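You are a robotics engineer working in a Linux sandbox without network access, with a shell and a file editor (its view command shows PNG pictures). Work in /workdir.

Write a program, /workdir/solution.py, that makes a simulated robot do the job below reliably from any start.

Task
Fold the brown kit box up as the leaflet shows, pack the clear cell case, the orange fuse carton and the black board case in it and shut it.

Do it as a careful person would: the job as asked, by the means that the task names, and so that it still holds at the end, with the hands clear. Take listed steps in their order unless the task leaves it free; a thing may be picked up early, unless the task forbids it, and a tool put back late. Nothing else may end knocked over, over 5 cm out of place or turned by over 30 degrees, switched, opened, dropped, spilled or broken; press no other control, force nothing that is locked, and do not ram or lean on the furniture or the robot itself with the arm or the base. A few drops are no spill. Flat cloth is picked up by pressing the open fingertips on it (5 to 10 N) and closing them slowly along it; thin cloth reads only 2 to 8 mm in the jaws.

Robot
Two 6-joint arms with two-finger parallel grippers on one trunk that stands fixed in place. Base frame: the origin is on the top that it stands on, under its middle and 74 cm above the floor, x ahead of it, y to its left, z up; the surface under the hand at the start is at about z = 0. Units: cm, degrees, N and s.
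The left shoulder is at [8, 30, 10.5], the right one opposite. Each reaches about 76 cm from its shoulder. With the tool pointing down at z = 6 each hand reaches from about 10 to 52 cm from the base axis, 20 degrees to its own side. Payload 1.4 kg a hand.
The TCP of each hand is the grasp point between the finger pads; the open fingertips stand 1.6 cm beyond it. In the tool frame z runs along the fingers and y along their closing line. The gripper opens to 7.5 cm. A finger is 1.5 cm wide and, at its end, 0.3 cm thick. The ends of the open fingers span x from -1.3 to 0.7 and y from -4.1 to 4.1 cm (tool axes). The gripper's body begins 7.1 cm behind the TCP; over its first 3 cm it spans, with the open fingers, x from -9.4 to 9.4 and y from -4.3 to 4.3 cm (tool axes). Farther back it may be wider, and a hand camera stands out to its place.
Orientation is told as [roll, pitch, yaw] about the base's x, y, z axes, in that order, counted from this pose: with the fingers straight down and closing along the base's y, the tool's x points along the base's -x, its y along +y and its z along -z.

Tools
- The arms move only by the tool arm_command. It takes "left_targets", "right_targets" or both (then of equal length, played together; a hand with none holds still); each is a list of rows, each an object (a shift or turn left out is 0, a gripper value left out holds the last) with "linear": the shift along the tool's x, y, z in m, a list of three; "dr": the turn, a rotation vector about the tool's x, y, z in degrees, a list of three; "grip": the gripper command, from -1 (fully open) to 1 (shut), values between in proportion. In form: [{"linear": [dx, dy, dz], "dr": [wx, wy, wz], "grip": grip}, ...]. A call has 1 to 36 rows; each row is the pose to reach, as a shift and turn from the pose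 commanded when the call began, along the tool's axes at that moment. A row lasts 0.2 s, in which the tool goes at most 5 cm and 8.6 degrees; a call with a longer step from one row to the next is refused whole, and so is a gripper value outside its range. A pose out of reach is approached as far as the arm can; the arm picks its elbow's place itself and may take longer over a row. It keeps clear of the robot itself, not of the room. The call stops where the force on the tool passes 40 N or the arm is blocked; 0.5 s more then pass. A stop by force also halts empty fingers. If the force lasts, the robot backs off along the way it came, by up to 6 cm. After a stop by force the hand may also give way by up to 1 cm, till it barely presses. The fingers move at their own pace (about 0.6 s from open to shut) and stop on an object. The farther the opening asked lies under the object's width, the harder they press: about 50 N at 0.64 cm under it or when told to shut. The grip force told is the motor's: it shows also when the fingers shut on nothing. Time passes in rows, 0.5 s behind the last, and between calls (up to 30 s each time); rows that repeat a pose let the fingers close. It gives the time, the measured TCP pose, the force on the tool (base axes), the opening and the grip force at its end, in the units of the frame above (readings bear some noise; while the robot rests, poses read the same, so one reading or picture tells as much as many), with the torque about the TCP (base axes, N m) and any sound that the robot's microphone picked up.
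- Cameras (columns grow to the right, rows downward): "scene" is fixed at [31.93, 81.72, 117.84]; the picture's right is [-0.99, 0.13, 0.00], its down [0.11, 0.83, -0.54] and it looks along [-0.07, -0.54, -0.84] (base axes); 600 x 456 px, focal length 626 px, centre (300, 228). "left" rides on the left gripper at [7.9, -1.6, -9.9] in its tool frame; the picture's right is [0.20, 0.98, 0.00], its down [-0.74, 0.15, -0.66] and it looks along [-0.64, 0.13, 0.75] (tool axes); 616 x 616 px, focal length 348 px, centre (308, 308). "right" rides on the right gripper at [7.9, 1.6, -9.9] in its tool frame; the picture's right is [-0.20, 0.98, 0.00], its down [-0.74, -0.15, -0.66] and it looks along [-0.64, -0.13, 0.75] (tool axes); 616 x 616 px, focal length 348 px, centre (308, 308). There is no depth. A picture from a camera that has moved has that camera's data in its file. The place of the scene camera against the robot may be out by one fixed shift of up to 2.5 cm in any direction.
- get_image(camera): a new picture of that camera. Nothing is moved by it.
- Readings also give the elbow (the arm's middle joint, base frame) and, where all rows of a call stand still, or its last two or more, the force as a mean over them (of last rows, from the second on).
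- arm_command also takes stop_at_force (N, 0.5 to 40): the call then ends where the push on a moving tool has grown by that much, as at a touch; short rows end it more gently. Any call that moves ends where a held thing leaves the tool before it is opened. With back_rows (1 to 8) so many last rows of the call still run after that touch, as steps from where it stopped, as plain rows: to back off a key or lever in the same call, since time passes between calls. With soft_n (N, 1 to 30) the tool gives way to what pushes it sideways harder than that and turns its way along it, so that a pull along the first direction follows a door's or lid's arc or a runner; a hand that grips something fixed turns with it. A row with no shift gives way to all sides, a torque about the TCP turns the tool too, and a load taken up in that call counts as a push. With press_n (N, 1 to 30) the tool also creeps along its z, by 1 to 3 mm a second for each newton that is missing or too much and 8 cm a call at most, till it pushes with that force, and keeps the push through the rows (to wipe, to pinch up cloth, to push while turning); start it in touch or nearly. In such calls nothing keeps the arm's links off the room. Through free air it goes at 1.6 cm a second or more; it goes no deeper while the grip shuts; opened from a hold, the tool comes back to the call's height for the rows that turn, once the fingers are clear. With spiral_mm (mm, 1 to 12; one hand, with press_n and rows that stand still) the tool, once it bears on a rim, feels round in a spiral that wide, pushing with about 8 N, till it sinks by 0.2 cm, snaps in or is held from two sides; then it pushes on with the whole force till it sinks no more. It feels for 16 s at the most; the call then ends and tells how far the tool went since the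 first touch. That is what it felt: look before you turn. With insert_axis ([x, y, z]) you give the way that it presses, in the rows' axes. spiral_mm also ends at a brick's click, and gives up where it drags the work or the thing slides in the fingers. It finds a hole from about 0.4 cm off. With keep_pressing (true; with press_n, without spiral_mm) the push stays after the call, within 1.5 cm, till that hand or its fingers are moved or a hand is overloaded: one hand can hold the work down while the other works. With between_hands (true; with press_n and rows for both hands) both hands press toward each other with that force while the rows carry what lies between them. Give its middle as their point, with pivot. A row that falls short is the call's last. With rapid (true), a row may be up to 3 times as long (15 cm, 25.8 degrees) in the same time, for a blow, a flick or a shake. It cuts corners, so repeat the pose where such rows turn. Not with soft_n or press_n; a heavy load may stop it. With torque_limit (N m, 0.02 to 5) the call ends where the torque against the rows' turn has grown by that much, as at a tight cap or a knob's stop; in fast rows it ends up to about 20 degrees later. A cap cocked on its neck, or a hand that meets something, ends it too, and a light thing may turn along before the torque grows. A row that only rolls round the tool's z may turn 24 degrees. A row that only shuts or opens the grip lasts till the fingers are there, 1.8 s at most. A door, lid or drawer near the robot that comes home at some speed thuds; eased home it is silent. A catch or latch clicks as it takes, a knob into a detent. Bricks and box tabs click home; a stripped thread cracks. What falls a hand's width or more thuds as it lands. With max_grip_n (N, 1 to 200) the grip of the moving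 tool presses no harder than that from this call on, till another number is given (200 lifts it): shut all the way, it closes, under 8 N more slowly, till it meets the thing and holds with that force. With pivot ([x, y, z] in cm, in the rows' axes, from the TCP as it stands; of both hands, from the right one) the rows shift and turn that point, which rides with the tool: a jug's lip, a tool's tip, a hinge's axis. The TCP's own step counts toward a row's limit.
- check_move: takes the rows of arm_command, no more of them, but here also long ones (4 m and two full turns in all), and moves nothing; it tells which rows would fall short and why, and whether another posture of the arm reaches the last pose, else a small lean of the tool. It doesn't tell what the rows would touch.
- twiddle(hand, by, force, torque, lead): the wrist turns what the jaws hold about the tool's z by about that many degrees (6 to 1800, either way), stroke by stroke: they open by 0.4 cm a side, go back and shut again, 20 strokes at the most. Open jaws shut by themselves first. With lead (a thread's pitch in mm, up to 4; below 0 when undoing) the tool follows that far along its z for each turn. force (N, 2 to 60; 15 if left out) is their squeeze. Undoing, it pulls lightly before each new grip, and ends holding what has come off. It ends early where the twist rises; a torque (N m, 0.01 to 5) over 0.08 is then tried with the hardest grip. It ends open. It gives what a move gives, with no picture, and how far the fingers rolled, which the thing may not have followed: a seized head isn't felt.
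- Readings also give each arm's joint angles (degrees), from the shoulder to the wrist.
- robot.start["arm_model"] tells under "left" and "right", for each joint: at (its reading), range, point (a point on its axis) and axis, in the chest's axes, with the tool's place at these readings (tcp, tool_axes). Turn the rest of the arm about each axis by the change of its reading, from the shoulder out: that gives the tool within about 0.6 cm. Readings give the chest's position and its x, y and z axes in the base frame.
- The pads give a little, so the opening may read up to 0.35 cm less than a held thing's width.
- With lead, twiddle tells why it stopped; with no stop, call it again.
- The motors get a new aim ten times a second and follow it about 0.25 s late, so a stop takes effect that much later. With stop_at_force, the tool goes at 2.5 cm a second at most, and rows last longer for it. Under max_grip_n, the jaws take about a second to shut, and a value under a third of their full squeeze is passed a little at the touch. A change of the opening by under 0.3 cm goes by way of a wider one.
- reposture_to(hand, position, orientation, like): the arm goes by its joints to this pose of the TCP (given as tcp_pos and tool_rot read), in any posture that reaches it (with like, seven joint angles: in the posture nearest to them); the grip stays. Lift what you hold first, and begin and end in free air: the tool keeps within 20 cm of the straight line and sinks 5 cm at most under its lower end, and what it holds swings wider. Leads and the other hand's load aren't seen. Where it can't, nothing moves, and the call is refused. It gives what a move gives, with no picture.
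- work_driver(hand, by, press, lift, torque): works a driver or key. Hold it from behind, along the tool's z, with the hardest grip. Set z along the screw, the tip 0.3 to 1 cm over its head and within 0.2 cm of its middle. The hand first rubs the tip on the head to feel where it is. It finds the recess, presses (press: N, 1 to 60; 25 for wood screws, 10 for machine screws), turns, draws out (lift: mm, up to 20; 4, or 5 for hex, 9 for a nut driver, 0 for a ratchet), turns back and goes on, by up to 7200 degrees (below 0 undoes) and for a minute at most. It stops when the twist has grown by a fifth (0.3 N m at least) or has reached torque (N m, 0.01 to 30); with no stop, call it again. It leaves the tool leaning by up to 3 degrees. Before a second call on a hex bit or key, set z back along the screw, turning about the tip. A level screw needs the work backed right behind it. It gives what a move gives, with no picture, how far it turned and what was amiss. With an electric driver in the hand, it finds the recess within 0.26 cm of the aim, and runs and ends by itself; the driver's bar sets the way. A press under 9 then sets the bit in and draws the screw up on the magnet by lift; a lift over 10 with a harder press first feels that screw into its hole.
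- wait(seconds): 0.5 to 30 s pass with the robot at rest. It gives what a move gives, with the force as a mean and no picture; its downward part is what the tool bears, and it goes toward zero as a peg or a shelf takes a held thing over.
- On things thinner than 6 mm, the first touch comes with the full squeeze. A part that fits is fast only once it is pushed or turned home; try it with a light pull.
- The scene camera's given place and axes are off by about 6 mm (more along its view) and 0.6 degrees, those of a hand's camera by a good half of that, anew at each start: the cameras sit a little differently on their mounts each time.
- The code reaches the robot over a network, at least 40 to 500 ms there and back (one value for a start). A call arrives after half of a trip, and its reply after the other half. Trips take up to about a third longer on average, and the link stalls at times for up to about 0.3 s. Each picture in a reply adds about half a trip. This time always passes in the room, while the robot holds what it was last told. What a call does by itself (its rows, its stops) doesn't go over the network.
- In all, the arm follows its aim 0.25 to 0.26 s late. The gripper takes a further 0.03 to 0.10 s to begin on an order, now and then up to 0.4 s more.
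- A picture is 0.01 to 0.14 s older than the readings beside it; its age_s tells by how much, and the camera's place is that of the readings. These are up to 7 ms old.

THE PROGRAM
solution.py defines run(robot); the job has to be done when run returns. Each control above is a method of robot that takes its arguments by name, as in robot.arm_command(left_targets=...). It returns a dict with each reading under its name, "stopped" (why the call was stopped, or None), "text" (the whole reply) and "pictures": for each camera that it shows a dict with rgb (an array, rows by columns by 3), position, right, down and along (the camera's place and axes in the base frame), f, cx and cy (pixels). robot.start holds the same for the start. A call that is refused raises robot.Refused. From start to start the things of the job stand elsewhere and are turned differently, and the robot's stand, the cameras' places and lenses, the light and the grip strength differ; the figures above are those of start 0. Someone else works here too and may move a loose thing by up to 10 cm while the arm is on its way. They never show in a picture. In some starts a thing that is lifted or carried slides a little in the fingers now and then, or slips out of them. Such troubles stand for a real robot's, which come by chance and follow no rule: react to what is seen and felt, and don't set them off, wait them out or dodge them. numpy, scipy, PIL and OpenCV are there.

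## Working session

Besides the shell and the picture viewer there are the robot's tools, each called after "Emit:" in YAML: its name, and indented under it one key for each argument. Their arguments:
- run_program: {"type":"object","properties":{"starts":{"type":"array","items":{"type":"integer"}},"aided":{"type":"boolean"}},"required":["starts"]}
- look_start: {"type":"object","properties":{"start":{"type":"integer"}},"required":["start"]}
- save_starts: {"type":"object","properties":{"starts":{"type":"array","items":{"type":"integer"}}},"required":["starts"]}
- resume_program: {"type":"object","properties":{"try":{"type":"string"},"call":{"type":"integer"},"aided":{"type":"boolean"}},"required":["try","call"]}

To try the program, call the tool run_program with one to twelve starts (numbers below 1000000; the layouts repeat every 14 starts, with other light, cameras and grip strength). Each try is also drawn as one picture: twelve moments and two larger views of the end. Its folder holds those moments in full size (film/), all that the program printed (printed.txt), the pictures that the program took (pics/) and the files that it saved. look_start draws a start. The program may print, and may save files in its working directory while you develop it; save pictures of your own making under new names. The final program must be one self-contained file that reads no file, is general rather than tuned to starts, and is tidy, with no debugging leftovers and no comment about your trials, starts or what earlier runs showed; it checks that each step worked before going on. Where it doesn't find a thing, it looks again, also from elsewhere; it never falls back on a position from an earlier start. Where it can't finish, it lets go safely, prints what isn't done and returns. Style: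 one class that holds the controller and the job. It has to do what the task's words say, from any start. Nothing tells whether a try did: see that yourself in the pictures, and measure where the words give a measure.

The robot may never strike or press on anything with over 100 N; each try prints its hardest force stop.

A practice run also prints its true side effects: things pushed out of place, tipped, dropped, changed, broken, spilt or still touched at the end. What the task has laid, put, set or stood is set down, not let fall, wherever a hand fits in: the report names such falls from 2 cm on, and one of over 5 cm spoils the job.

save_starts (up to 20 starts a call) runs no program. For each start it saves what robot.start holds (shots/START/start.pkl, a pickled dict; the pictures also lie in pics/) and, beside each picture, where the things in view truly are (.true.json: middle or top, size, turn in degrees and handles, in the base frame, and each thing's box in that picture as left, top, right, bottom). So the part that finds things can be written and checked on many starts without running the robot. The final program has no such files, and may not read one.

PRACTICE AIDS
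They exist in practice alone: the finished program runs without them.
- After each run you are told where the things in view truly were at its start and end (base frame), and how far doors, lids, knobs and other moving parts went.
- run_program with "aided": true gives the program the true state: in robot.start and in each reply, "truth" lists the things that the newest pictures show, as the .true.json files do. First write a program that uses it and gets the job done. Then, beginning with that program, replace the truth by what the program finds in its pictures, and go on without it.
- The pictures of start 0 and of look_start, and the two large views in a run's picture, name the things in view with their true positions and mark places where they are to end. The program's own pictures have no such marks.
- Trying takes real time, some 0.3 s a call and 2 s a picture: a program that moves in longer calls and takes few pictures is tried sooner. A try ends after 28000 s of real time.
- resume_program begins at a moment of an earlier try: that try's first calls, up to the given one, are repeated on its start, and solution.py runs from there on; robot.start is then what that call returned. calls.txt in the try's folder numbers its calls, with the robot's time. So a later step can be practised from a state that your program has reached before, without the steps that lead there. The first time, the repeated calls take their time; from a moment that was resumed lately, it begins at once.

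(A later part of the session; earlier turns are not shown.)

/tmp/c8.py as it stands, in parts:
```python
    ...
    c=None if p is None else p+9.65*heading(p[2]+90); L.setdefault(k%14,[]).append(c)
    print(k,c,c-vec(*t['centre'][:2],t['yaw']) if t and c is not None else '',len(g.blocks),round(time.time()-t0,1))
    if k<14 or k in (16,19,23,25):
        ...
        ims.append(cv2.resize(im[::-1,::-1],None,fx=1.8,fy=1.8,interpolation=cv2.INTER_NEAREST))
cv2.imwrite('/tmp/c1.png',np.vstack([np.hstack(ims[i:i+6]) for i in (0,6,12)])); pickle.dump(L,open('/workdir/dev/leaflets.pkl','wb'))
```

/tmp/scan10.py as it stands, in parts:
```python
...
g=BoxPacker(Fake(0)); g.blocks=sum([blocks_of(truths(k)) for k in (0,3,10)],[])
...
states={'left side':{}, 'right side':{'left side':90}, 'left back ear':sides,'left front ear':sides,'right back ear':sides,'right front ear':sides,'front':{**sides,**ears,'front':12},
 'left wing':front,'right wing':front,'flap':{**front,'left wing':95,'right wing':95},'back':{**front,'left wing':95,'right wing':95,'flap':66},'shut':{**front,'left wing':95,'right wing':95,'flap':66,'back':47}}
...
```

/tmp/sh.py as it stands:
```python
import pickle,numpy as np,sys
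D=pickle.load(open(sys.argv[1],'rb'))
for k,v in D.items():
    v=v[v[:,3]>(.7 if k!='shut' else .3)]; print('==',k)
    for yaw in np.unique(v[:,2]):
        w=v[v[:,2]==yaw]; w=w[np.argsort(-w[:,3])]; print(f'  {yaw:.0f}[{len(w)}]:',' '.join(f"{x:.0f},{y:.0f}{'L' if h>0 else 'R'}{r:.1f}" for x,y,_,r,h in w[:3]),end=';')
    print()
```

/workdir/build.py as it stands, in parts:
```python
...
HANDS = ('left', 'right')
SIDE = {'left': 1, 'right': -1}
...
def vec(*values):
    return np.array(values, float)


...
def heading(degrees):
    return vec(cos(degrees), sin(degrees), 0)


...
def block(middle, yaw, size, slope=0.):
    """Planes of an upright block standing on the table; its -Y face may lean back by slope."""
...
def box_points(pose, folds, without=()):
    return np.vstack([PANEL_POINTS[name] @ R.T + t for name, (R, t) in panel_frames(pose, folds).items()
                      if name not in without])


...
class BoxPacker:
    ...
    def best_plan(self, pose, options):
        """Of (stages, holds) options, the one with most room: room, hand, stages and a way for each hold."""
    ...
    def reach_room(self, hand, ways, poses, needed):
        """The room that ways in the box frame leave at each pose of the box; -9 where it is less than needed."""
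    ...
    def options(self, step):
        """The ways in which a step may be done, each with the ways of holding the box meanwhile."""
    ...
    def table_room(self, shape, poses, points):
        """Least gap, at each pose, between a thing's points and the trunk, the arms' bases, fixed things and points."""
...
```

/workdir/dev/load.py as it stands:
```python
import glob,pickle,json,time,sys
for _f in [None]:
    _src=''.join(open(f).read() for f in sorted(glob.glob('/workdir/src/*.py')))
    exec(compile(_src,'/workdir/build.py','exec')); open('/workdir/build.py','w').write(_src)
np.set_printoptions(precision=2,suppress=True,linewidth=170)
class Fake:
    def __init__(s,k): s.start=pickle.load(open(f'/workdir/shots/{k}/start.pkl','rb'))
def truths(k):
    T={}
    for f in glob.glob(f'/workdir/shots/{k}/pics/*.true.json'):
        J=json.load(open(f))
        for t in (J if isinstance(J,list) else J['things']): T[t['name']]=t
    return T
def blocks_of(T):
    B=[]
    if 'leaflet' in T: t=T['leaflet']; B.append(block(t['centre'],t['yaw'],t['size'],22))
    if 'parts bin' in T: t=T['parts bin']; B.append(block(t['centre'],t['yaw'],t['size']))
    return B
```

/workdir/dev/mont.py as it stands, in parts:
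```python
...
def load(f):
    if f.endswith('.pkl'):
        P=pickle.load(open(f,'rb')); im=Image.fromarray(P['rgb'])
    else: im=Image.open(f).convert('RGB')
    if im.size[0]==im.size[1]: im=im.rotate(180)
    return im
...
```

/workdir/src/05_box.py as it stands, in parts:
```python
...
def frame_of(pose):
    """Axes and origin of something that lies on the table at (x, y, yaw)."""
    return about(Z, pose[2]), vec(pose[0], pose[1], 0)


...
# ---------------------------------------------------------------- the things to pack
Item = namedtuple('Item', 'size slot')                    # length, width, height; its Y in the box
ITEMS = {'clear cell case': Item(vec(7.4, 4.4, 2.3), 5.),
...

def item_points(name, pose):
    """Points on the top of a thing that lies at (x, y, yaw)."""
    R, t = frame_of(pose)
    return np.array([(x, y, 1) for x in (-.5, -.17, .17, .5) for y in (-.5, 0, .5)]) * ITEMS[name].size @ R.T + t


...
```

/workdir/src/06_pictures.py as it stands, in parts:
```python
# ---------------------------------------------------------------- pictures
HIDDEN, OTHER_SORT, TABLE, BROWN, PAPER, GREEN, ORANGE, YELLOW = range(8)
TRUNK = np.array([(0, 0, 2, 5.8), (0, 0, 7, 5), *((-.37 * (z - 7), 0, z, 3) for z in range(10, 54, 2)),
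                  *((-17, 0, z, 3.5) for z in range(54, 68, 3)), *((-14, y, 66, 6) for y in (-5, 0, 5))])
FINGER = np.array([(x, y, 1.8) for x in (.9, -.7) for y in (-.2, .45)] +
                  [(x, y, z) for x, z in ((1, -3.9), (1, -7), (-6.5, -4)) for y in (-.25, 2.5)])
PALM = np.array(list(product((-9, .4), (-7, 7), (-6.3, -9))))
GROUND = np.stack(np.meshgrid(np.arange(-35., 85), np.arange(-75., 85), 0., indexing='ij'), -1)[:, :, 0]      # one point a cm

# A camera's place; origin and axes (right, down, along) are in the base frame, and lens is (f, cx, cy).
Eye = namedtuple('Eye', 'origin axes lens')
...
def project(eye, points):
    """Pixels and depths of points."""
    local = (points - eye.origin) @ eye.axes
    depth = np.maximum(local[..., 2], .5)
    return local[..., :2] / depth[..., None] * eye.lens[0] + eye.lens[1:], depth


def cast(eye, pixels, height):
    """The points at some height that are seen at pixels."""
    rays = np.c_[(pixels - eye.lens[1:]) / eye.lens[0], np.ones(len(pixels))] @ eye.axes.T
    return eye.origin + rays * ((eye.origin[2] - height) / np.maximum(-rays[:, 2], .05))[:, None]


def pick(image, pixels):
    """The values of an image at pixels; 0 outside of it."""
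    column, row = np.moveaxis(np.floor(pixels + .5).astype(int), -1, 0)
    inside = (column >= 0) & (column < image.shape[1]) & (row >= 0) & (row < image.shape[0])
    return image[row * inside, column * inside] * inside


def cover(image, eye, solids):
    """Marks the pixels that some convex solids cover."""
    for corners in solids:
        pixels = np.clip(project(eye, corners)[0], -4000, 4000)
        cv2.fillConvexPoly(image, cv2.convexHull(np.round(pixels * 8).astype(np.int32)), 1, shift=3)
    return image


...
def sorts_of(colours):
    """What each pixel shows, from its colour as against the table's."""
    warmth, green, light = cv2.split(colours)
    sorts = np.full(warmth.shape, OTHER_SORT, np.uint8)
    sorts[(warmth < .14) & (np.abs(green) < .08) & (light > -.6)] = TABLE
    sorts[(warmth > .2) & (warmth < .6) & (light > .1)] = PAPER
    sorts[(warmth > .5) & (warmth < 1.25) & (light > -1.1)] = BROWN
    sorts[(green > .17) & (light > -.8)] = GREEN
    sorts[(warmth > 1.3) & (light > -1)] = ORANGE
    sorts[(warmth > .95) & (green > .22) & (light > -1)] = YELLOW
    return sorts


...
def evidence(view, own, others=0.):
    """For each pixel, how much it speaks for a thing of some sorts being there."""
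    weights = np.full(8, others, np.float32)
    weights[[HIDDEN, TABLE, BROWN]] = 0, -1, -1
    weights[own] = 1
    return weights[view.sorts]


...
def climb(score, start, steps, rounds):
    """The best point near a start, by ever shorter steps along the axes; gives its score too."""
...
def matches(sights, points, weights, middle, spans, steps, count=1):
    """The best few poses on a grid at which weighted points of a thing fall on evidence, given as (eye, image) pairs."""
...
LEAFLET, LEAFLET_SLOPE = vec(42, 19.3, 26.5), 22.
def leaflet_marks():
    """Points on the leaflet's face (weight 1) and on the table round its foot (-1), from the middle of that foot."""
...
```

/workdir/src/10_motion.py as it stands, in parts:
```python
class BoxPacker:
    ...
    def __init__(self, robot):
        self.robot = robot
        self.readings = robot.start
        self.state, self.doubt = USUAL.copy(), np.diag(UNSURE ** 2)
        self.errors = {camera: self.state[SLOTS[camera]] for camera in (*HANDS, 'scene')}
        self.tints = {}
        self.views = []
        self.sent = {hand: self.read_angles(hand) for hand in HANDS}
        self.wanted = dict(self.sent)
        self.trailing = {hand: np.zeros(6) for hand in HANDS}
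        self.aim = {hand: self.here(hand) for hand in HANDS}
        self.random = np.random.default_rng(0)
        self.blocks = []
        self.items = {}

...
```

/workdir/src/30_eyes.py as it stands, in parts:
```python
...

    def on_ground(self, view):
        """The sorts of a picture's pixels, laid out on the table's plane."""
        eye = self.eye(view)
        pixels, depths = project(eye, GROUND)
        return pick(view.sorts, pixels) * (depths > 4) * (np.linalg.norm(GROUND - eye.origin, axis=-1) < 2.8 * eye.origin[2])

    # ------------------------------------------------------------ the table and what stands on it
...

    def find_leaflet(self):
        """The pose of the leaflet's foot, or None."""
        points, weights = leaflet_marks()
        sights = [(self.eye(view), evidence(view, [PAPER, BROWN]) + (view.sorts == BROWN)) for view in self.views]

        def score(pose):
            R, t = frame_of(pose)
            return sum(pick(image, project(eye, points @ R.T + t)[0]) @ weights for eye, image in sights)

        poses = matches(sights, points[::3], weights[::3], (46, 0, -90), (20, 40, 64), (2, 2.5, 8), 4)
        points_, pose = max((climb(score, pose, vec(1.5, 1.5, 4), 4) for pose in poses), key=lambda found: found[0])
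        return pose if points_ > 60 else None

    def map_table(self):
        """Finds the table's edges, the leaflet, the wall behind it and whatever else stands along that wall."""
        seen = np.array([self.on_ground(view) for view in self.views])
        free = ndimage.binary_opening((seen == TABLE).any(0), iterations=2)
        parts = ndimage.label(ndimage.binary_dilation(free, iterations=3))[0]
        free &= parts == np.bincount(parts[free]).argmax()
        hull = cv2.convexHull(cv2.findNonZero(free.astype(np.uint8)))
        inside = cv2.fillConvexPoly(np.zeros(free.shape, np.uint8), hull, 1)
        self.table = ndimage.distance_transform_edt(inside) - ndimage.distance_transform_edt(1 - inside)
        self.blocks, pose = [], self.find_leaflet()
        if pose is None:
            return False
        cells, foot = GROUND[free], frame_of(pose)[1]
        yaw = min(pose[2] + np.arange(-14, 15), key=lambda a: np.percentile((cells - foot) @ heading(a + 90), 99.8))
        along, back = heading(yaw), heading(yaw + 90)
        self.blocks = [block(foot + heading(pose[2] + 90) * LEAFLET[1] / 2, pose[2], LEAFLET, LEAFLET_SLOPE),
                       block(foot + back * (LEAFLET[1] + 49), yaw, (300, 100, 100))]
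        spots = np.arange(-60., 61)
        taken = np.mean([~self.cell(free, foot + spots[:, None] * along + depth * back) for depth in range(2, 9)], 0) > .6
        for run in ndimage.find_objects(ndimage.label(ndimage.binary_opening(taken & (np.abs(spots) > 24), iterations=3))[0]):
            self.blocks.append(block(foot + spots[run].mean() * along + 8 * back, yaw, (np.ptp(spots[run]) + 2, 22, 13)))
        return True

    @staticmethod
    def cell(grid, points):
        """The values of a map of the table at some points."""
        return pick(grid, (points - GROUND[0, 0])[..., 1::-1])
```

View /tmp/c1.png

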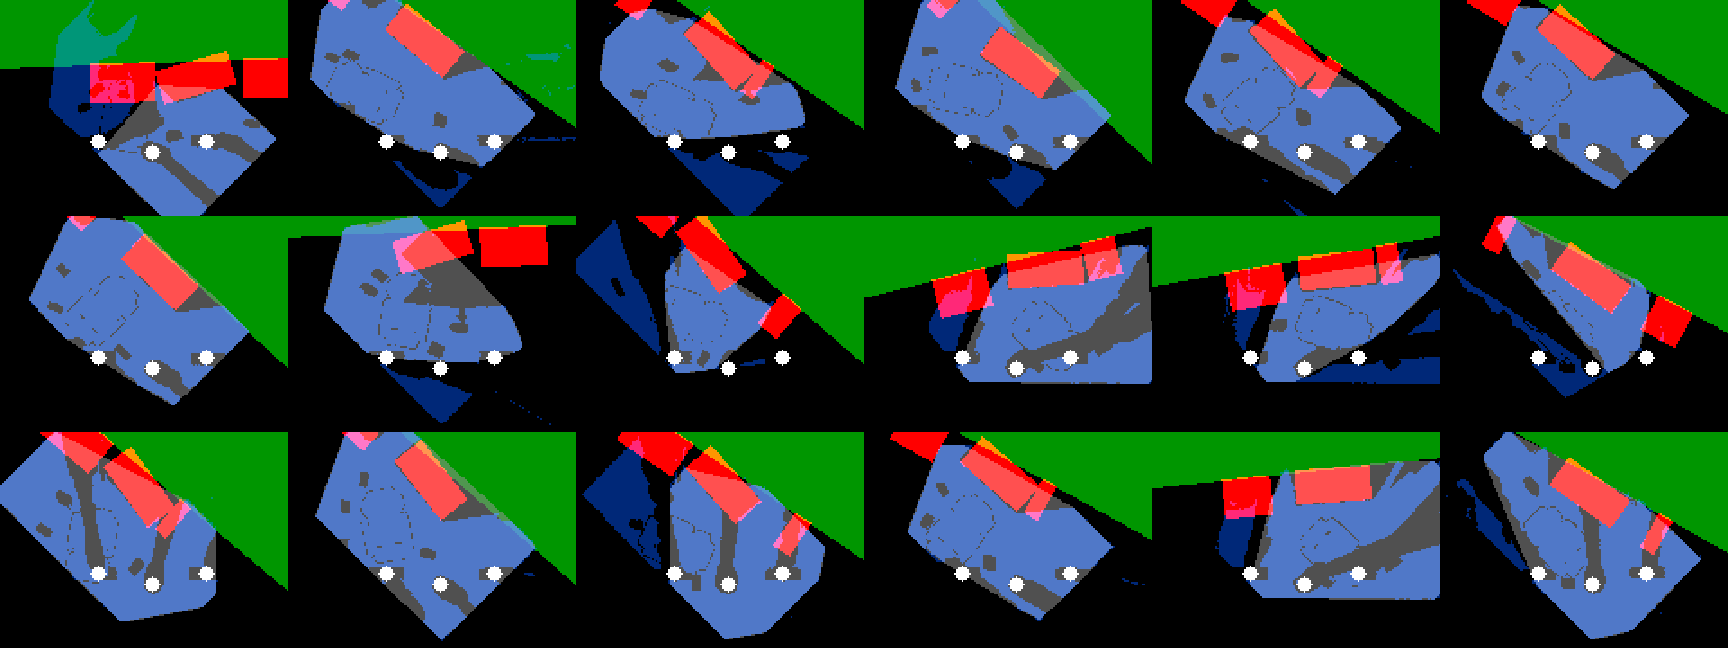

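```bash
cd /workdir; export OMP_NUM_THREADS=1; python3 - <<'E'
s=open('src/30_eyes.py').read()
a=s.index("    def find_leaflet"); b=s.index("    @staticmethod\n    def cell")
s=s[:a]+'''    def find_leaflet(self):
        """The pose of the leaflet's foot, or None."""
        points, weights = leaflet_marks()
        sights = [(self.eye(view), evidence(view, [PAPER, BROWN]) + (view.sorts == BROWN)) for view in self.views]

        def votes(pose):
            R, t = frame_of(pose)
            return np.clip(sum(pick(image, project(eye, points @ R.T + t)[0]) for eye, image in sights), -2, 2) * weights

        poses = matches(sights, points[::3], weights[::3], (46, 0, -90), (20, 40, 64), (2, 2.5, 8), 8)
        pose = max((climb(lambda p: np.minimum(votes(p), 4 * votes(p)).sum(), pose, vec(1.5, 1.5, 4), 4) for pose in poses),
                   key=lambda found: found[0])[1]
        return pose if min(np.mean(votes(pose)[weights == s] > 0) for s in (1, -1)) > .35 else None

    def map_table(self):
        """Finds the table, the leaflet, the wall behind it and whatever else stands along that wall."""
        pose = self.find_leaflet()
        if pose is None:
            return False
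        R, foot = frame_of(pose)
        solid = np.array(list(product((-.55, .55), (-.05, 1.05), (0, 1.05)))) * LEAFLET @ R.T + foot
        seen = np.array([self.on_ground(view, [solid]) for view in self.views])
        parts = ndimage.label(ndimage.binary_opening((seen == TABLE).any(0), iterations=2))[0]
        free = (parts > 0) & (np.bincount(parts.ravel())[parts] > 200) & ((GROUND - foot) @ R[:, 1] < LEAFLET[1] + 6)
        taken = (seen != HIDDEN).any(0) & ~free
        inside = cv2.fillConvexPoly(np.zeros(free.shape, np.uint8), cv2.convexHull(cv2.findNonZero(free.astype(np.uint8))), 1)
        self.table = ndimage.distance_transform_edt(inside) - ndimage.distance_transform_edt(1 - inside)
        edge = GROUND[free & (self.table < 3) & ndimage.binary_dilation(taken)]

        def straight(yaw):
            return sum(np.sum(np.histogram(edge @ heading(a), np.arange(-120, 120, 1.5))[0] ** 2) for a in (yaw, yaw + 90))

        yaw = max(pose[2] + np.arange(-14, 15), key=straight)
        along, back = heading(yaw), heading(yaw + 90)
        depth = max(np.percentile((GROUND[free] - foot) @ back, 99.8), LEAFLET[1])
        self.blocks = [block(foot + R[:, 1] * LEAFLET[1] / 2, pose[2], LEAFLET, LEAFLET_SLOPE),
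                       block(foot + back * (depth + 50), yaw, (300, 100, 100))]
        spots = np.arange(-60., 61)
        taken = np.mean([self.cell(taken, foot + spots[:, None] * along + d * back) for d in range(3, 11)], 0) > .6
        for run in ndimage.find_objects(ndimage.label(ndimage.binary_opening(taken, iterations=4))[0]):
            self.blocks.append(block(foot + spots[run].mean() * along + 8 * back, yaw, (np.ptp(spots[run]) + 2, 22, 13)))
        return True

'''+s[b:]
s=s.replace('''    def on_ground(self, view):
        """The sorts of a picture's pixels, laid out on the table's plane."""
        eye = self.eye(view)
        pixels, depths = project(eye, GROUND)
        return pick(view.sorts, pixels) * (depths > 4) * (np.linalg.norm(GROUND - eye.origin, axis=-1) < 2.8 * eye.origin[2])
''','''    def on_ground(self, view, solids=()):
        """The sorts of a picture's pixels, laid out on the table's plane, but for what some solids hide."""
        eye = self.eye(view)
        pixels, depths = project(eye, GROUND)
        sorts = view.sorts * (1 - cover(np.zeros_like(view.sorts), eye, solids))
        return pick(sorts, pixels) * (depths > 4) * (np.linalg.norm(GROUND - eye.origin, axis=-1) < 2.8 * eye.origin[2])
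''')
s+='''    def see_item(self, name, view, floor=0.):
        """The pose of a thing in a picture and the share of it that shows there; a share of 0 where it doesn't."""
        item, eye, best = ITEMS[name], self.eye(view), (0., None)
        solid = np.array(list(product((-.5, .5), (-.5, .5), (0, 1)))) * item.seen + floor * Z
        weights, own = evidence(view, item.sort, .4), view.sorts == item.sort
        parts, count = ndimage.label(cv2.morphologyEx(own.astype(np.uint8), cv2.MORPH_CLOSE, np.ones((5, 5))))
        sizes = np.bincount(parts[own], minlength=count + 1)
        for part in np.argsort(-sizes)[:4]:
            if not part or sizes[part] < 25:
                continue
            middle = np.argwhere(parts == part).mean(0)[::-1]
            place = cast(eye, middle[None], solid[-1, 2])[0]
            scale = eye.lens[0] / project(eye, place)[1]
            if sizes[part] < 4 * scale ** 2 or self.cell(self.table, place) < 1 or self.table_room(
                    np.zeros((1, 3)), place[None] * vec(1, 1, 0), []) < -1:
                continue
            low, high = np.maximum(middle - 8 * scale, 0).astype(int), (middle + 8 * scale).astype(int)
            window, near = np.s_[low[1]:high[1], low[0]:high[0]], eye._replace(lens=eye.lens - np.r_[0, low])

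            def covered(pose):
                R, t = frame_of(pose)
                return cover(np.zeros(weights[window].shape, np.uint8), near, [solid @ R.T + t])

            def score(pose):
                return np.vdot(covered(pose), weights[window])

            start = max((vec(place[0], place[1], yaw) for yaw in range(0, 180, 15)), key=score)
            total, pose = climb(score, start, vec(.8, .8, 8), 5)
            R, t = frame_of(pose)
            area = cv2.contourArea(cv2.convexHull(project(eye, solid @ R.T + t)[0].astype(np.float32)))
            best = max(best, (total / area / item.share, pose), key=lambda b: b[0])
        return best

'''
open('src/30_eyes.py','w').write(s)
s=open('src/05_box.py').read()
a=s.index("Item = namedtuple"); b=s.index("def item_points")
s=s[:a]+'''HIDDEN, OTHER_SORT, TABLE, BROWN, PAPER, GREEN, ORANGE, YELLOW = range(8)
# Length, width and height; its Y in the box; the size of what isn't clear; the sort of its pixels and how well they fill it.
Item = namedtuple('Item', 'size slot seen sort share')
ITEMS = {'clear cell case': Item(vec(7.4, 4.4, 2.3), 5., vec(6.7, 3.6, 2.1), GREEN, .8),
         'orange fuse carton': Item(vec(7.2, 3.2, 2.8), 0., vec(7.2, 3.2, 2.8), ORANGE, .85),
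         'black board case': Item(vec(7.7, 4.5, 2.2), -5., vec(7.7, 4.5, 2.2), YELLOW, .55)}


'''+s[b:]
open('src/05_box.py','w').write(s)
s=open('src/06_pictures.py').read()
s=s.replace("HIDDEN, OTHER_SORT, TABLE, BROWN, PAPER, GREEN, ORANGE, YELLOW = range(8)\n","")
open('src/06_pictures.py','w').write(s)
s=open('src/10_motion.py').read()
s=s.replace("        self.blocks = []\n","        self.table = np.full(GROUND.shape[:2], 9.)\n        self.blocks = []\n")
open('src/10_motion.py','w').write(s)
s=open('/tmp/c8.py').read()
s=s.replace("    print(k,c,","    I=[]\n    for n in ITEMS:\n        sh,ip=g.see_item(n,V['scene']); I.append(f'{sh:.2f}'+(str(np.round(np.r_[ip[:2]-T[n]['centre'][:2],(ip[2]-T[n]['yaw'])%180-90],1)) if sh and n in T else ''))\n    print(k,*I,")
s=s.replace("pickle.dump(L,open('/workdir/dev/leaflets.pkl','wb'))","pickle.dump(L,open('/workdir/dev/leaflets2.pkl','wb'))").replace("c is not None else ''","c is not None else c")
open('/tmp/c8.py','w').write(s)
E
python3 /tmp/c8.py | sed 's/  */ /g'
```

```text
0 0.94[-0.3 0.5 1.5] 0.17[0.1 0.9 2. ] 0.93[ 0.6 -0.4 -5. ] [0.09 1.22 6. ] 3 0.5
1 0.99[0.1 0.2 0.5] 0.24[-0.1 0.4 0.5] 0.72[ 0.1 -0.5 0. ] [ 62.14 8.98 -130. ] 2 0.6
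2 1.01[-0.1 0.1 -3. ] 0.35[-0.1 0.3 1. ] 0.00 [ 0.49 -0.24 0.5 ] 3 0.6
3 0.97[-0.1 0.2 1. ] 0.38[-0. 0.2 -1. ] 0.78[-0.3 -0.1 1. ] [ 0.41 -0.25 -1. ] 2 0.5
4 0.92[0.2 0.5 0. ] 0.39[0.7 0.3 1. ] 0.66[ 0.4 -0.2 7. ] [ 58.08 10.14 -138. ] 2 0.6
5 0.90[0.4 0.2 2. ] 0.26[0.2 0.6 0. ] 0.72[ 0.4 -0.2 -2. ] [ 0.5 0.38 -1. ] 2 0.6
6 1.01[0.4 0.2 0.5] 0.15[ 0.3 0.3 -8.5] 0.69[-0.2 -0.2 4.5] [ 0.47 -0.08 -1.5 ] 2 0.6
7 0.88[-0.1 0.4 1. ] 0.27[-0.1 0.5 10. ] 0.41[-0. -0.7 4.5] None 0 0.6
8 0.00 0.44[-0.2 -0.2 3. ] 0.87[-0.3 -0. 4.5] [ 63.72 9.6 -145. ] 2 0.5
9 0.76[-0.1 0.6 -8. ] 0.18[-0.9 1.2 -1. ] 0.59[ 0.4 -0.2 3.5] [ 0.3 -0.48 -1. ] 2 0.5
10 0.00 0.37[-0.1 0.9 -1. ] 0.47[ 0.1 0.3 -3. ] [ 0.2 0.47 -2.5 ] 3 0.5
11 0.00 0.36[-0.2 0.1 -8. ] 0.86[-0.1 -0. -2. ] [-0.02 -0.21 0. ] 2 0.6
12 0.88[ 0.2 0.3 -3. ] 0.16[ 0.6 -0.1 -6. ] 0.92[-0.1 -0.4 2. ] [-0.52 -0.76 -1. ] 2 0.5
13 0.93[0. 0.5 2.5] 0.21[0.4 0.5 0. ] 0.73[-0. -0.4 -5.5] [ 0.54 -0.23 -1. ] 2 0.5
14 0.37[ -1.8 -0. -69. ] 0.34[ 1. 0.5 -10. ] 0.87[-0.3 0. -0.5] [-0.16 -0.57 -0.5 ] 4 0.5
15 1.00[0.2 0.1 1. ] 0.32[ 0.2 0.5 -1. ] 0.65[-0.2 -0.7 -1. ] [ 61.77 8.42 -130. ] 2 0.5
16 0.77[ 0.2 0.3 -2. ] 0.00 1.05[-0.2 0.1 4. ] [ 0.54 -0.17 -3.5 ] 2 0.5
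17 0.99[-0.2 0.2 0. ] 0.49[ 0.3 0. -1. ] 0.63[ 0.1 -0.1 7. ] [0.6 0.22 1. ] 2 0.6
18 0.96[ 0.1 0.3 -1. ] 0.44[ 0.2 0.2 -5. ] 0.80[ 0.1 -0.3 3. ] [ 58.08 10.33 -138. ] 2 0.6
19 0.79[0.4 0.1 1.5] 0.45[ 0.5 0.5 -0.5] 0.71[ 0.3 -0.3 3. ] [ 0.75 0.7 -1. ] 2 0.5
20 0.99[0.2 0.5 0. ] 0.21[0.3 0.3 0.5] 0.76[ 0.2 -0.4 2. ] [0.7 0.36 0.5 ] 2 0.5
21 0.90[0. 0.2 4. ] 0.34[0.4 0.3 1.5] 0.96[ 26.9 -46.9 46. ] None 0 0.5
22 0.86[ 0.2 -0.1 -3. ] 0.07[-0.3 0.1 -9. ] 0.84[-0.2 -0.1 4.5] [ 60.65 7. -146. ] 2 0.5
23 0.63[ 9.6 -35.9 64. ] 0.13[-0.4 0.9 -1. ] 0.73[ 0.3 -0.1 3. ] [ 0.18 -0.1 -1. ] 3 0.5
24 0.00 0.11[ 0.5 1. -3. ] 0.34[ -0.2 0. -21. ] [ 0.54 -0.13 -0.5 ] 4 0.5
25 0.79[-0.3 0.2 7.5] 0.10[-0.5 0.8 -3. ] 0.87[-0.1 -0.3 5. ] [0.5 0.18 1.5 ] 3 0.6
26 0.89[-0.1 0.6 -2.5] 0.00 0.72[ 12. -60.3 87.5] None 0 0.5
27 0.93[ 0. 0.4 -0.5] 0.16[-0.1 0.1 -9. ] 0.78[-0. 0. -7.] [ 0.54 0.15 -1. ] 2 0.6
36 0.00 0.16[-0.3 0.4 -1. ] 0.82[-0.5 -0.1 7.5] [ 64.46 9.31 -146. ] 2 0.6
37 0.38[ 9.4 -35.7 71. ] 0.18[ 0.2 0.5 -6. ] 0.00 [ 0.17 -0.33 -0.5 ] 2 0.6
38 0.77[-0. -0.1 -1. ] 0.41[-0.5 0.6 6.5] 0.00 [-0.22 0.51 0. ] 2 0.5
51 0.20[ 0.1 -2.5 73. ] 0.45[-0. 0.8 -5.5] 0.64[ 2.6 0.3 62. ] [ 0.18 -0.23 -1. ] 2 0.5
52 0.45[ 0. -0.1 -3. ] 0.49[-0.1 0.5 -7. ] 0.00 [ 0.17 -0.03 -1. ] 2 0.5
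66 0.48[-0.3 0.1 -9. ] 0.23[-2.6 1.6 38.5] 0.00 [ 0.39 0.89 -3. ] 3 0.5
```

View /tmp/c1.png

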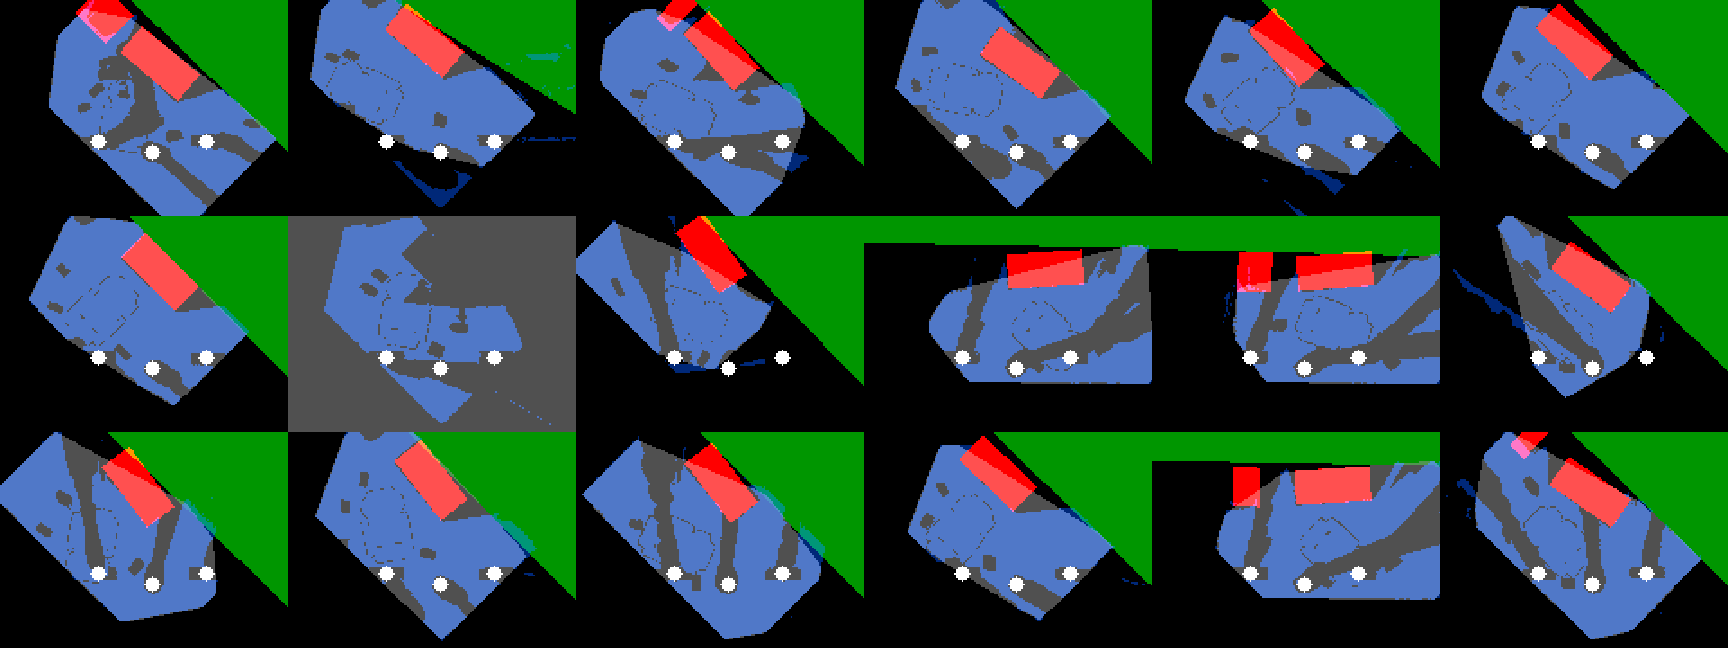

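```bash
cd /workdir; export OMP_NUM_THREADS=1; python3 - <<'E'
s=open('src/06_pictures.py').read()
s=s.replace("sorts[(green > .17) & (light > -.8)] = GREEN","sorts[(green > .17) & (green > .55 * warmth) & (light > -.8)] = GREEN")
open('src/06_pictures.py','w').write(s)
s=open('src/30_eyes.py').read()
s=s.replace("""        parts, count = ndimage.label(cv2.morphologyEx(own""","""        weights[(view.sorts == BROWN) & ndimage.binary_dilation(own, iterations=3)] = .4
        parts, count = ndimage.label(cv2.morphologyEx(own""")
open('src/30_eyes.py','w').write(s)
E
python3 /tmp/c8.py | sed 's/  */ /g' | cut -d']' -f1-3 | awk 'NR%3==0'
cat > /tmp/scan11.py <<'E'
exec(open('/tmp/scan10.py').read().split("poses=np.array")[0])
g.blocks=[block(c,yaw,LEAFLET,22) for c,yaw in (((49.3,-5.3),-136),((49.4,-1.8),-125),((53.8,-17.4),-83),((54.7,8.8),-142))]+[block((53.5,25),-90,(15,23.5,12.5)),block((53.5,35),-90,(15,23.5,12.5)),block(heading(-45)*96,-135,(300,100,100))]
RG={'left side':(18,28,10,24,127.5,196),'right side':(16,26,6,18,105,171),'front':(18,26,-3,9,52.5,100),'left wing':(15,25,-2,11,7.5,61),'right wing':(15,25,2,21,-67.5,8),'flap':(16,28,2,22,-112.5,-44),'back':(16,28,2,22,-112.5,-44),'shut':(16,27,2,20,-82.5,46)}
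out={}
for step in sys.argv[2:]:
    a,b,c,d,e,f=RG.get(step,(16,29,3,22,90,151)); st=2 if step=='shut' else 1.5
    poses=np.array(list(product(np.arange(a,b,st),np.arange(c,d,st*1.0),np.arange(e,f,7.5*(2 if step=='shut' else 1)))),float)
    t=time.time(); g.folds=states[step]; O=g.options(step); P=poses[g.table_room(box_points((0,0,0),g.folds)[::2],poses,[])>1]
    rooms=np.array([np.max([g.reach_room(h,sum(s.values(),[]),P,.6) for h in HANDS],0) for s,_ in O]); res=[]
    for k in np.flatnonzero(rooms.max(0)>0):
        top=[i for i in np.argsort(-rooms[:,k])[:30] if rooms[i,k]>0]
        r=g.best_plan(P[k],[O[i] for i in top]); res.append((*P[k],r[0],0 if r[1] is None else SIDE[r[1]]))
    out[step]=np.array(res); pickle.dump(out,open(f'/tmp/scan11_{sys.argv[1]}.pkl','wb')); print(step,len(P),len(res),sum(r[3]>1 for r in res),round(time.time()-t),flush=True)
E
nohup python3 /tmp/scan11.py a 'left side' 'right side' 'front' 'left wing' 'right wing' flap back  'left back ear' 'left front ear' 'right back ear' 'right front ear' > /tmp/scan11a.log 2>&1 &
nohup python3 /tmp/scan11.py b shut > /tmp/scan11b.log 2>&1 &
sleep 420; cat /tmp/scan11?.log
```

```text
2 1.00[-0.1 0.1 -3. ] 0.87[ 0.1 0.3 -1. ] 0.00 [ 0.49 -0.24 0.5 
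5 0.89[ 0.4 0.2 -3.5] 0.68[ 0. -0. -1.] 0.82[ 0.4 -0.2 -2. 
8 0.00 0.94[ 0. 0.3 -1. ] 0.97[-0.3 -0. 4.5] [ 63.72 9.6 -145. 
11 0.00 0.92[0.4 0.5 4. ] 1.00[-0.1 -0. -2. ] [-0.02 -0.21 0. 
14 0.34[ -1.9 -0.1 -68. ] 0.64[ 0.3 -0.3 2.5] 0.93[-0.3 0. -0.5
17 0.96[-0.2 0.2 0.5] 0.97[ 0. 0.3 -2. ] 0.87[ 0.1 -0.1 7. 
20 0.99[0.3 0.6 0. ] 0.84[ 0.1 0.3 -3. ] 0.89[ 0.2 -0.4 2. 
23 0.55[-0.4 0.8 19.5] 0.57[ 0.1 0.2 -1. ] 0.88[ 0.1 -0.2 0. 
26 0.88[-0.1 0.6 -3. ] 0.74[-0.1 0.1 -4. ] 0.82[ 12. -60.3 87.5
37 0.00 0.64[ 0.2 0.2 -1. ] 0.00 [ 0.18 -0.54 -1. ] 2 0.5
52 0.44[ 0. -0.1 -2.5] 0.93[-0.1 0.1 -1. ] 0.00 [ 0.17 -0.03 -1. 
left side 260 250 97 34
right side 98 89 19 9
front 82 71 5 11
left wing 68 18 3 1
right wing 2 2 1 0
flap 184 126 96 11
back 215 139 71 18
left back ear 221 28 1 4
left front ear 221 143 20 26
right back ear 221 29 16 3
right front ear 221 21 7 2
Traceback (most recent call last):
  File "/tmp/scan11.py", line 8, in <module>
    t=time.time(); g.folds=states[step]; O=g.options(step); P=poses[g.table_room(box_points((0,0,0),g.folds)[::2],poses,[])>1]
                                           ~~~~~~~~~^^^^^^
  File "/workdir/build.py", line 1192, in options
    for size, slot in list(ITEMS.values())[::2]:
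        ^^^^^^^^^^
ValueError: too many values to unpack (expected 2)
```

```bash
cd /workdir; export OMP_NUM_THREADS=1
sed -i 's/for size, slot in list(ITEMS.values())\[::2\]:/for size, slot, *_ in list(ITEMS.values())[::2]:/' src/20_plans.py; nohup python3 /tmp/scan11.py b shut > /tmp/scan11b.log 2>&1 &
python3 /tmp/sh.py /tmp/scan11_a.pkl
```

```text
== left side
  128[8]: 21,18R1.7 21,19R1.7 21,16R1.5;  135[20]: 20,19R2.0 22,22R1.8 24,19R1.7;  142[22]: 21,18R1.5 20,22R1.5 21,19R1.5;  150[9]: 20,19R0.9 18,22R0.8 24,20R0.8;  172[15]: 24,20R1.1 24,24R1.0 24,22R1.0;  180[24]: 24,22R1.7 22,22R1.6 26,22R1.6;  188[16]: 20,20R2.0 21,20R2.0 21,22R2.0;  195[11]: 21,22R2.0 22,20R2.0 24,22R2.0;
== right side
  105[1]: 16,9L0.8;  112[2]: 16,10L0.9 18,12L0.8;  120[4]: 18,12L0.9 18,14L0.8 16,12L0.7;  128[7]: 19,14L0.9 18,12L0.8 18,15L0.8;  135[7]: 16,14L1.0 16,15L1.0 18,14L0.9;  142[11]: 16,15L1.1 16,14L1.1 19,12L1.1;  150[11]: 19,14L1.2 19,12L1.2 16,14L1.1;  158[8]: 18,15L1.1 18,14L1.1 16,12L1.1;  165[3]: 19,15L1.1 19,16L1.0 20,16L0.8;
== front
  60[3]: 20,3R1.2 21,6R1.1 21,8R0.8;  68[9]: 18,2R1.1 20,6R1.1 20,4R1.0;  75[8]: 18,8R0.8 18,6R0.8 18,4R0.8;  82[7]: 21,3R0.8 21,4R0.8 21,6R0.7;  90[4]: 18,8R0.8 18,6R0.8 18,4R0.8;
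== left wing
  30[3]: 15,10L1.2 16,10L1.2 15,8L1.2;  38[5]: 16,8L0.9 16,10L0.9 15,8L0.9;
== right wing
  -68[2]: 15,10R1.1 15,11R0.8;
== flap
  -112[22]: 22,22R1.9 24,16R1.9 24,14R1.9;  -105[38]: 20,16R1.9 20,17R1.9 22,12R1.9;  -98[29]: 20,16R1.9 20,20R1.9 20,18R1.9;  -90[17]: 22,18R1.9 22,20R1.9 22,22R1.9;  -82[7]: 18,10R1.2 19,11R1.1 16,10R1.0;  -75[9]: 18,11R0.8 16,14R0.7 16,12R0.7;
== back
  -112[17]: 22,12R1.5 22,11R1.5 22,10R1.4;  -105[16]: 24,12R1.4 24,11R1.4 22,11R1.4;  -98[23]: 24,16R1.4 24,14R1.4 22,12R1.3;  -90[23]: 22,16R1.1 22,17R1.1 22,18R1.1;  -82[9]: 20,11R1.0 19,11R1.0 20,12R1.0;  -75[6]: 19,12R1.0 19,14R0.9 18,10R0.7;
== left back ear
  98[1]: 20,4R0.8;  105[1]: 20,6R0.9;  142[1]: 25,20R0.8;  150[1]: 24,20R1.2;
== left front ear
  90[3]: 26,21L1.7 25,21L1.3 25,20L1.1;  98[2]: 26,21L1.5 25,21L1.4;  105[4]: 26,21L1.6 25,21L1.2 24,21L0.9;  112[3]: 25,21L1.5 26,21L1.4 25,20L1.0;  120[3]: 25,21L1.3 25,20L0.9 26,21L0.8;  128[3]: 19,15L1.5 20,15L1.2 18,14L0.7;  135[8]: 19,16L1.4 18,16L1.1 16,16L1.1;  142[5]: 16,20L1.4 18,20L1.4 16,18L1.4;
== right back ear
  112[4]: 16,12L1.6 16,10L1.6 18,12L1.0;  120[3]: 18,12L1.6 18,14L1.6 16,14L0.9;  128[4]: 20,15L1.8 18,15L1.2 19,15L1.1;  135[5]: 22,16L2.0 24,18L1.9 25,20L1.6;  142[4]: 25,20L2.0 24,20L2.0 22,20L1.9;  150[2]: 22,21L1.7 24,21L1.4;
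== right front ear
  142[4]: 16,9L1.5 16,10L1.4 16,12L1.3;  150[3]: 18,10L1.3 18,12L1.2 18,14L1.1;
```

```bash
cd /workdir; export OMP_NUM_THREADS=1; cat > /tmp/scan12.py <<'E'
exec(open('/tmp/scan10.py').read().split("poses=np.array")[0])
g.blocks=[block(c,yaw,LEAFLET,22) for c,yaw in (((49.3,-5.3),-136),((49.4,-1.8),-125),((54.7,8.8),-142))]+[block(heading(-45)*96,-135,(300,100,100))]
out={}
for step in sys.argv[2:]:
    poses=np.array(list(product(np.arange(15,37,2),np.arange(-2,32,2),np.arange(-180,180,10))),float)
    t=time.time(); g.folds=states[step]; O=g.options(step); P=poses[g.table_room(box_points((0,0,0),g.folds)[::2],poses,[])>1]
    rooms=np.array([np.max([g.reach_room(h,sum(s.values(),[]),P,.8) for h in HANDS],0) for s,_ in O]); res=[]
    for k in np.flatnonzero(rooms.max(0)>0):
        top=[i for i in np.argsort(-rooms[:,k])[:12] if rooms[i,k]>0]
        r=g.best_plan(P[k],[O[i] for i in top]); res.append((*P[k],r[0],0 if r[1] is None else SIDE[r[1]]))
    out[step]=np.array(res); pickle.dump(out,open(f'/tmp/scan12_{sys.argv[1]}.pkl','wb')); print(step,len(P),len(res),sum(r[3]>1 for r in res),round(time.time()-t),flush=True)
E
nohup python3 /tmp/scan12.py a 'left side' 'right side' 'front' 'left wing' 'right wing' 'left back ear' 'left front ear' 'right back ear' 'right front ear' > /tmp/scan12a.log 2>&1 &
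cat > /tmp/sh2.py <<'E'
import pickle,numpy as np,sys
D=pickle.load(open(sys.argv[1],'rb'))
for k,v in D.items():
    # robust room: mean over the 3x3x3 neighbourhood
    look={tuple(np.round(r[:3],1)):max(r[3],-.3) for r in v}; d=[np.diff(np.unique(v[:,i])).min() for i in range(3)]
    sm=np.array([np.mean([look.get(tuple(np.round((r[0]+a*d[0],r[1]+b*d[1],(r[2]+c*d[2]+180)%360-180),1)),-.3) for a,b,c in ((0,0,0),(0,0,0),(1,0,0),(-1,0,0),(0,1,0),(0,-1,0),(0,0,1),(0,0,-1))]) for r in v])
    print('==',k,end=' '); left=np.ones(len(v),bool)
    for _ in range(7):
        i=np.argmax(np.where(left,sm,-9))
        if not left[i] or sm[i]<.3: break
        r=v[i]; print(f"({r[0]:.0f},{r[1]:.0f},{r[2]:.0f}){'L' if r[4]>0 else 'R'}{r[3]:.1f}/{sm[i]:.1f}",end=' '); left&=(np.abs((v[:,2]-r[2]+180)%360-180)>15)|(np.hypot(*(v[:,:2]-r[:2]).T)>9)
    print()
E
sleep 400; cat /tmp/scan12a.log /tmp/scan11b.log; python3 /tmp/sh2.py /tmp/scan12_a.pkl; python3 /tmp/sh2.py /tmp/scan11_b.pkl;  python3 /tmp/sh2.py /tmp/scan11_a.pkl | grep -E "flap|back \("
```

```text
left side 1639 805 98 48
right side 1145 501 18 27
front 1205 630 32 32
left wing 879 493 12 26
right wing 879 71 30 6
left back ear 979 400 264 45
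left front ear 979 381 141 50
right back ear 979 326 290 33
right front ear 979 554 457 65
shut 194 187 0 23
== left side (23,22,-170)R2.0/1.8 (21,18,130)R2.0/1.6 (25,28,0)L1.2/1.1 (25,18,40)L1.4/1.0 (21,30,-20)L1.1/0.9 (25,22,170)R0.9/0.8 (25,24,20)L0.9/0.6 
== right side (17,14,150)L1.1/1.1 (17,14,130)L0.7/0.8 (25,22,160)L0.9/0.8 (29,18,-140)L0.7/0.7 (29,20,-160)L0.4/0.5 (25,20,-180)L0.4/0.5 (27,24,140)L0.4/0.4 
== front (29,18,-130)L1.1/1.1 (19,0,-110)L1.4/0.7 (19,6,80)R0.6/0.7 (25,18,-110)L0.7/0.6 (21,8,60)R0.6/0.3 (23,26,-130)L0.6/0.3 
== left wing (17,12,30)L1.2/0.6 (27,16,-150)R2.0/0.6 (19,24,-10)L0.6/0.4 (21,26,-30)L1.6/0.3 
== right wing (23,30,-60)R2.0/1.4 (23,30,-40)R2.0/1.2 (23,22,-110)L0.9/1.0 (25,30,-80)R1.4/0.9 (15,12,-80)R1.0/0.5 (23,-2,120)L1.5/0.4 
== left back ear (27,20,40)L2.0/2.0 (29,26,60)L2.0/2.0 (27,26,20)L1.9/1.9 (33,28,40)L1.9/1.9 (33,28,80)L1.9/1.7 (25,28,0)L1.7/1.7 (23,30,-90)L2.0/1.7 
== left front ear (23,30,-90)L2.0/1.7 (25,28,170)R2.0/1.6 (25,28,-110)L2.0/1.6 (29,26,100)L1.3/1.5 (27,30,-130)L2.0/1.2 (21,14,-100)L2.0/1.1 (25,30,-10)L1.7/1.1 
== right back ear (23,20,80)L2.0/2.0 (25,22,100)L2.0/2.0 (27,24,120)L2.0/2.0 (27,24,150)L1.9/1.9 (19,6,90)L2.0/1.8 (25,30,80)L1.9/1.5 (25,30,-10)R2.0/1.4 
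== right front ear (17,12,140)L2.0/2.0 (25,20,-180)L2.0/2.0 (27,20,-160)L2.0/2.0 (27,20,-140)L2.0/2.0 (29,28,-120)L2.0/2.0 (33,28,-150)L2.0/2.0 (25,22,160)L2.0/1.9 
== shut Traceback (most recent call last):
  File "/tmp/sh2.py", line 5, in <module>
    look={tuple(np.round(r[:3],1)):max(r[3],-.3) for r in v}; d=[np.diff(np.unique(v[:,i])).min() for i in range(3)]
                                                                 ~~~~~~~~~~~~~~~~~~~~~~~~~~~~~~^^
    return umr_minimum(a, axis, None, out, keepdims, initial, where)
ValueError: zero-size array to reduction operation minimum which has no identity
```

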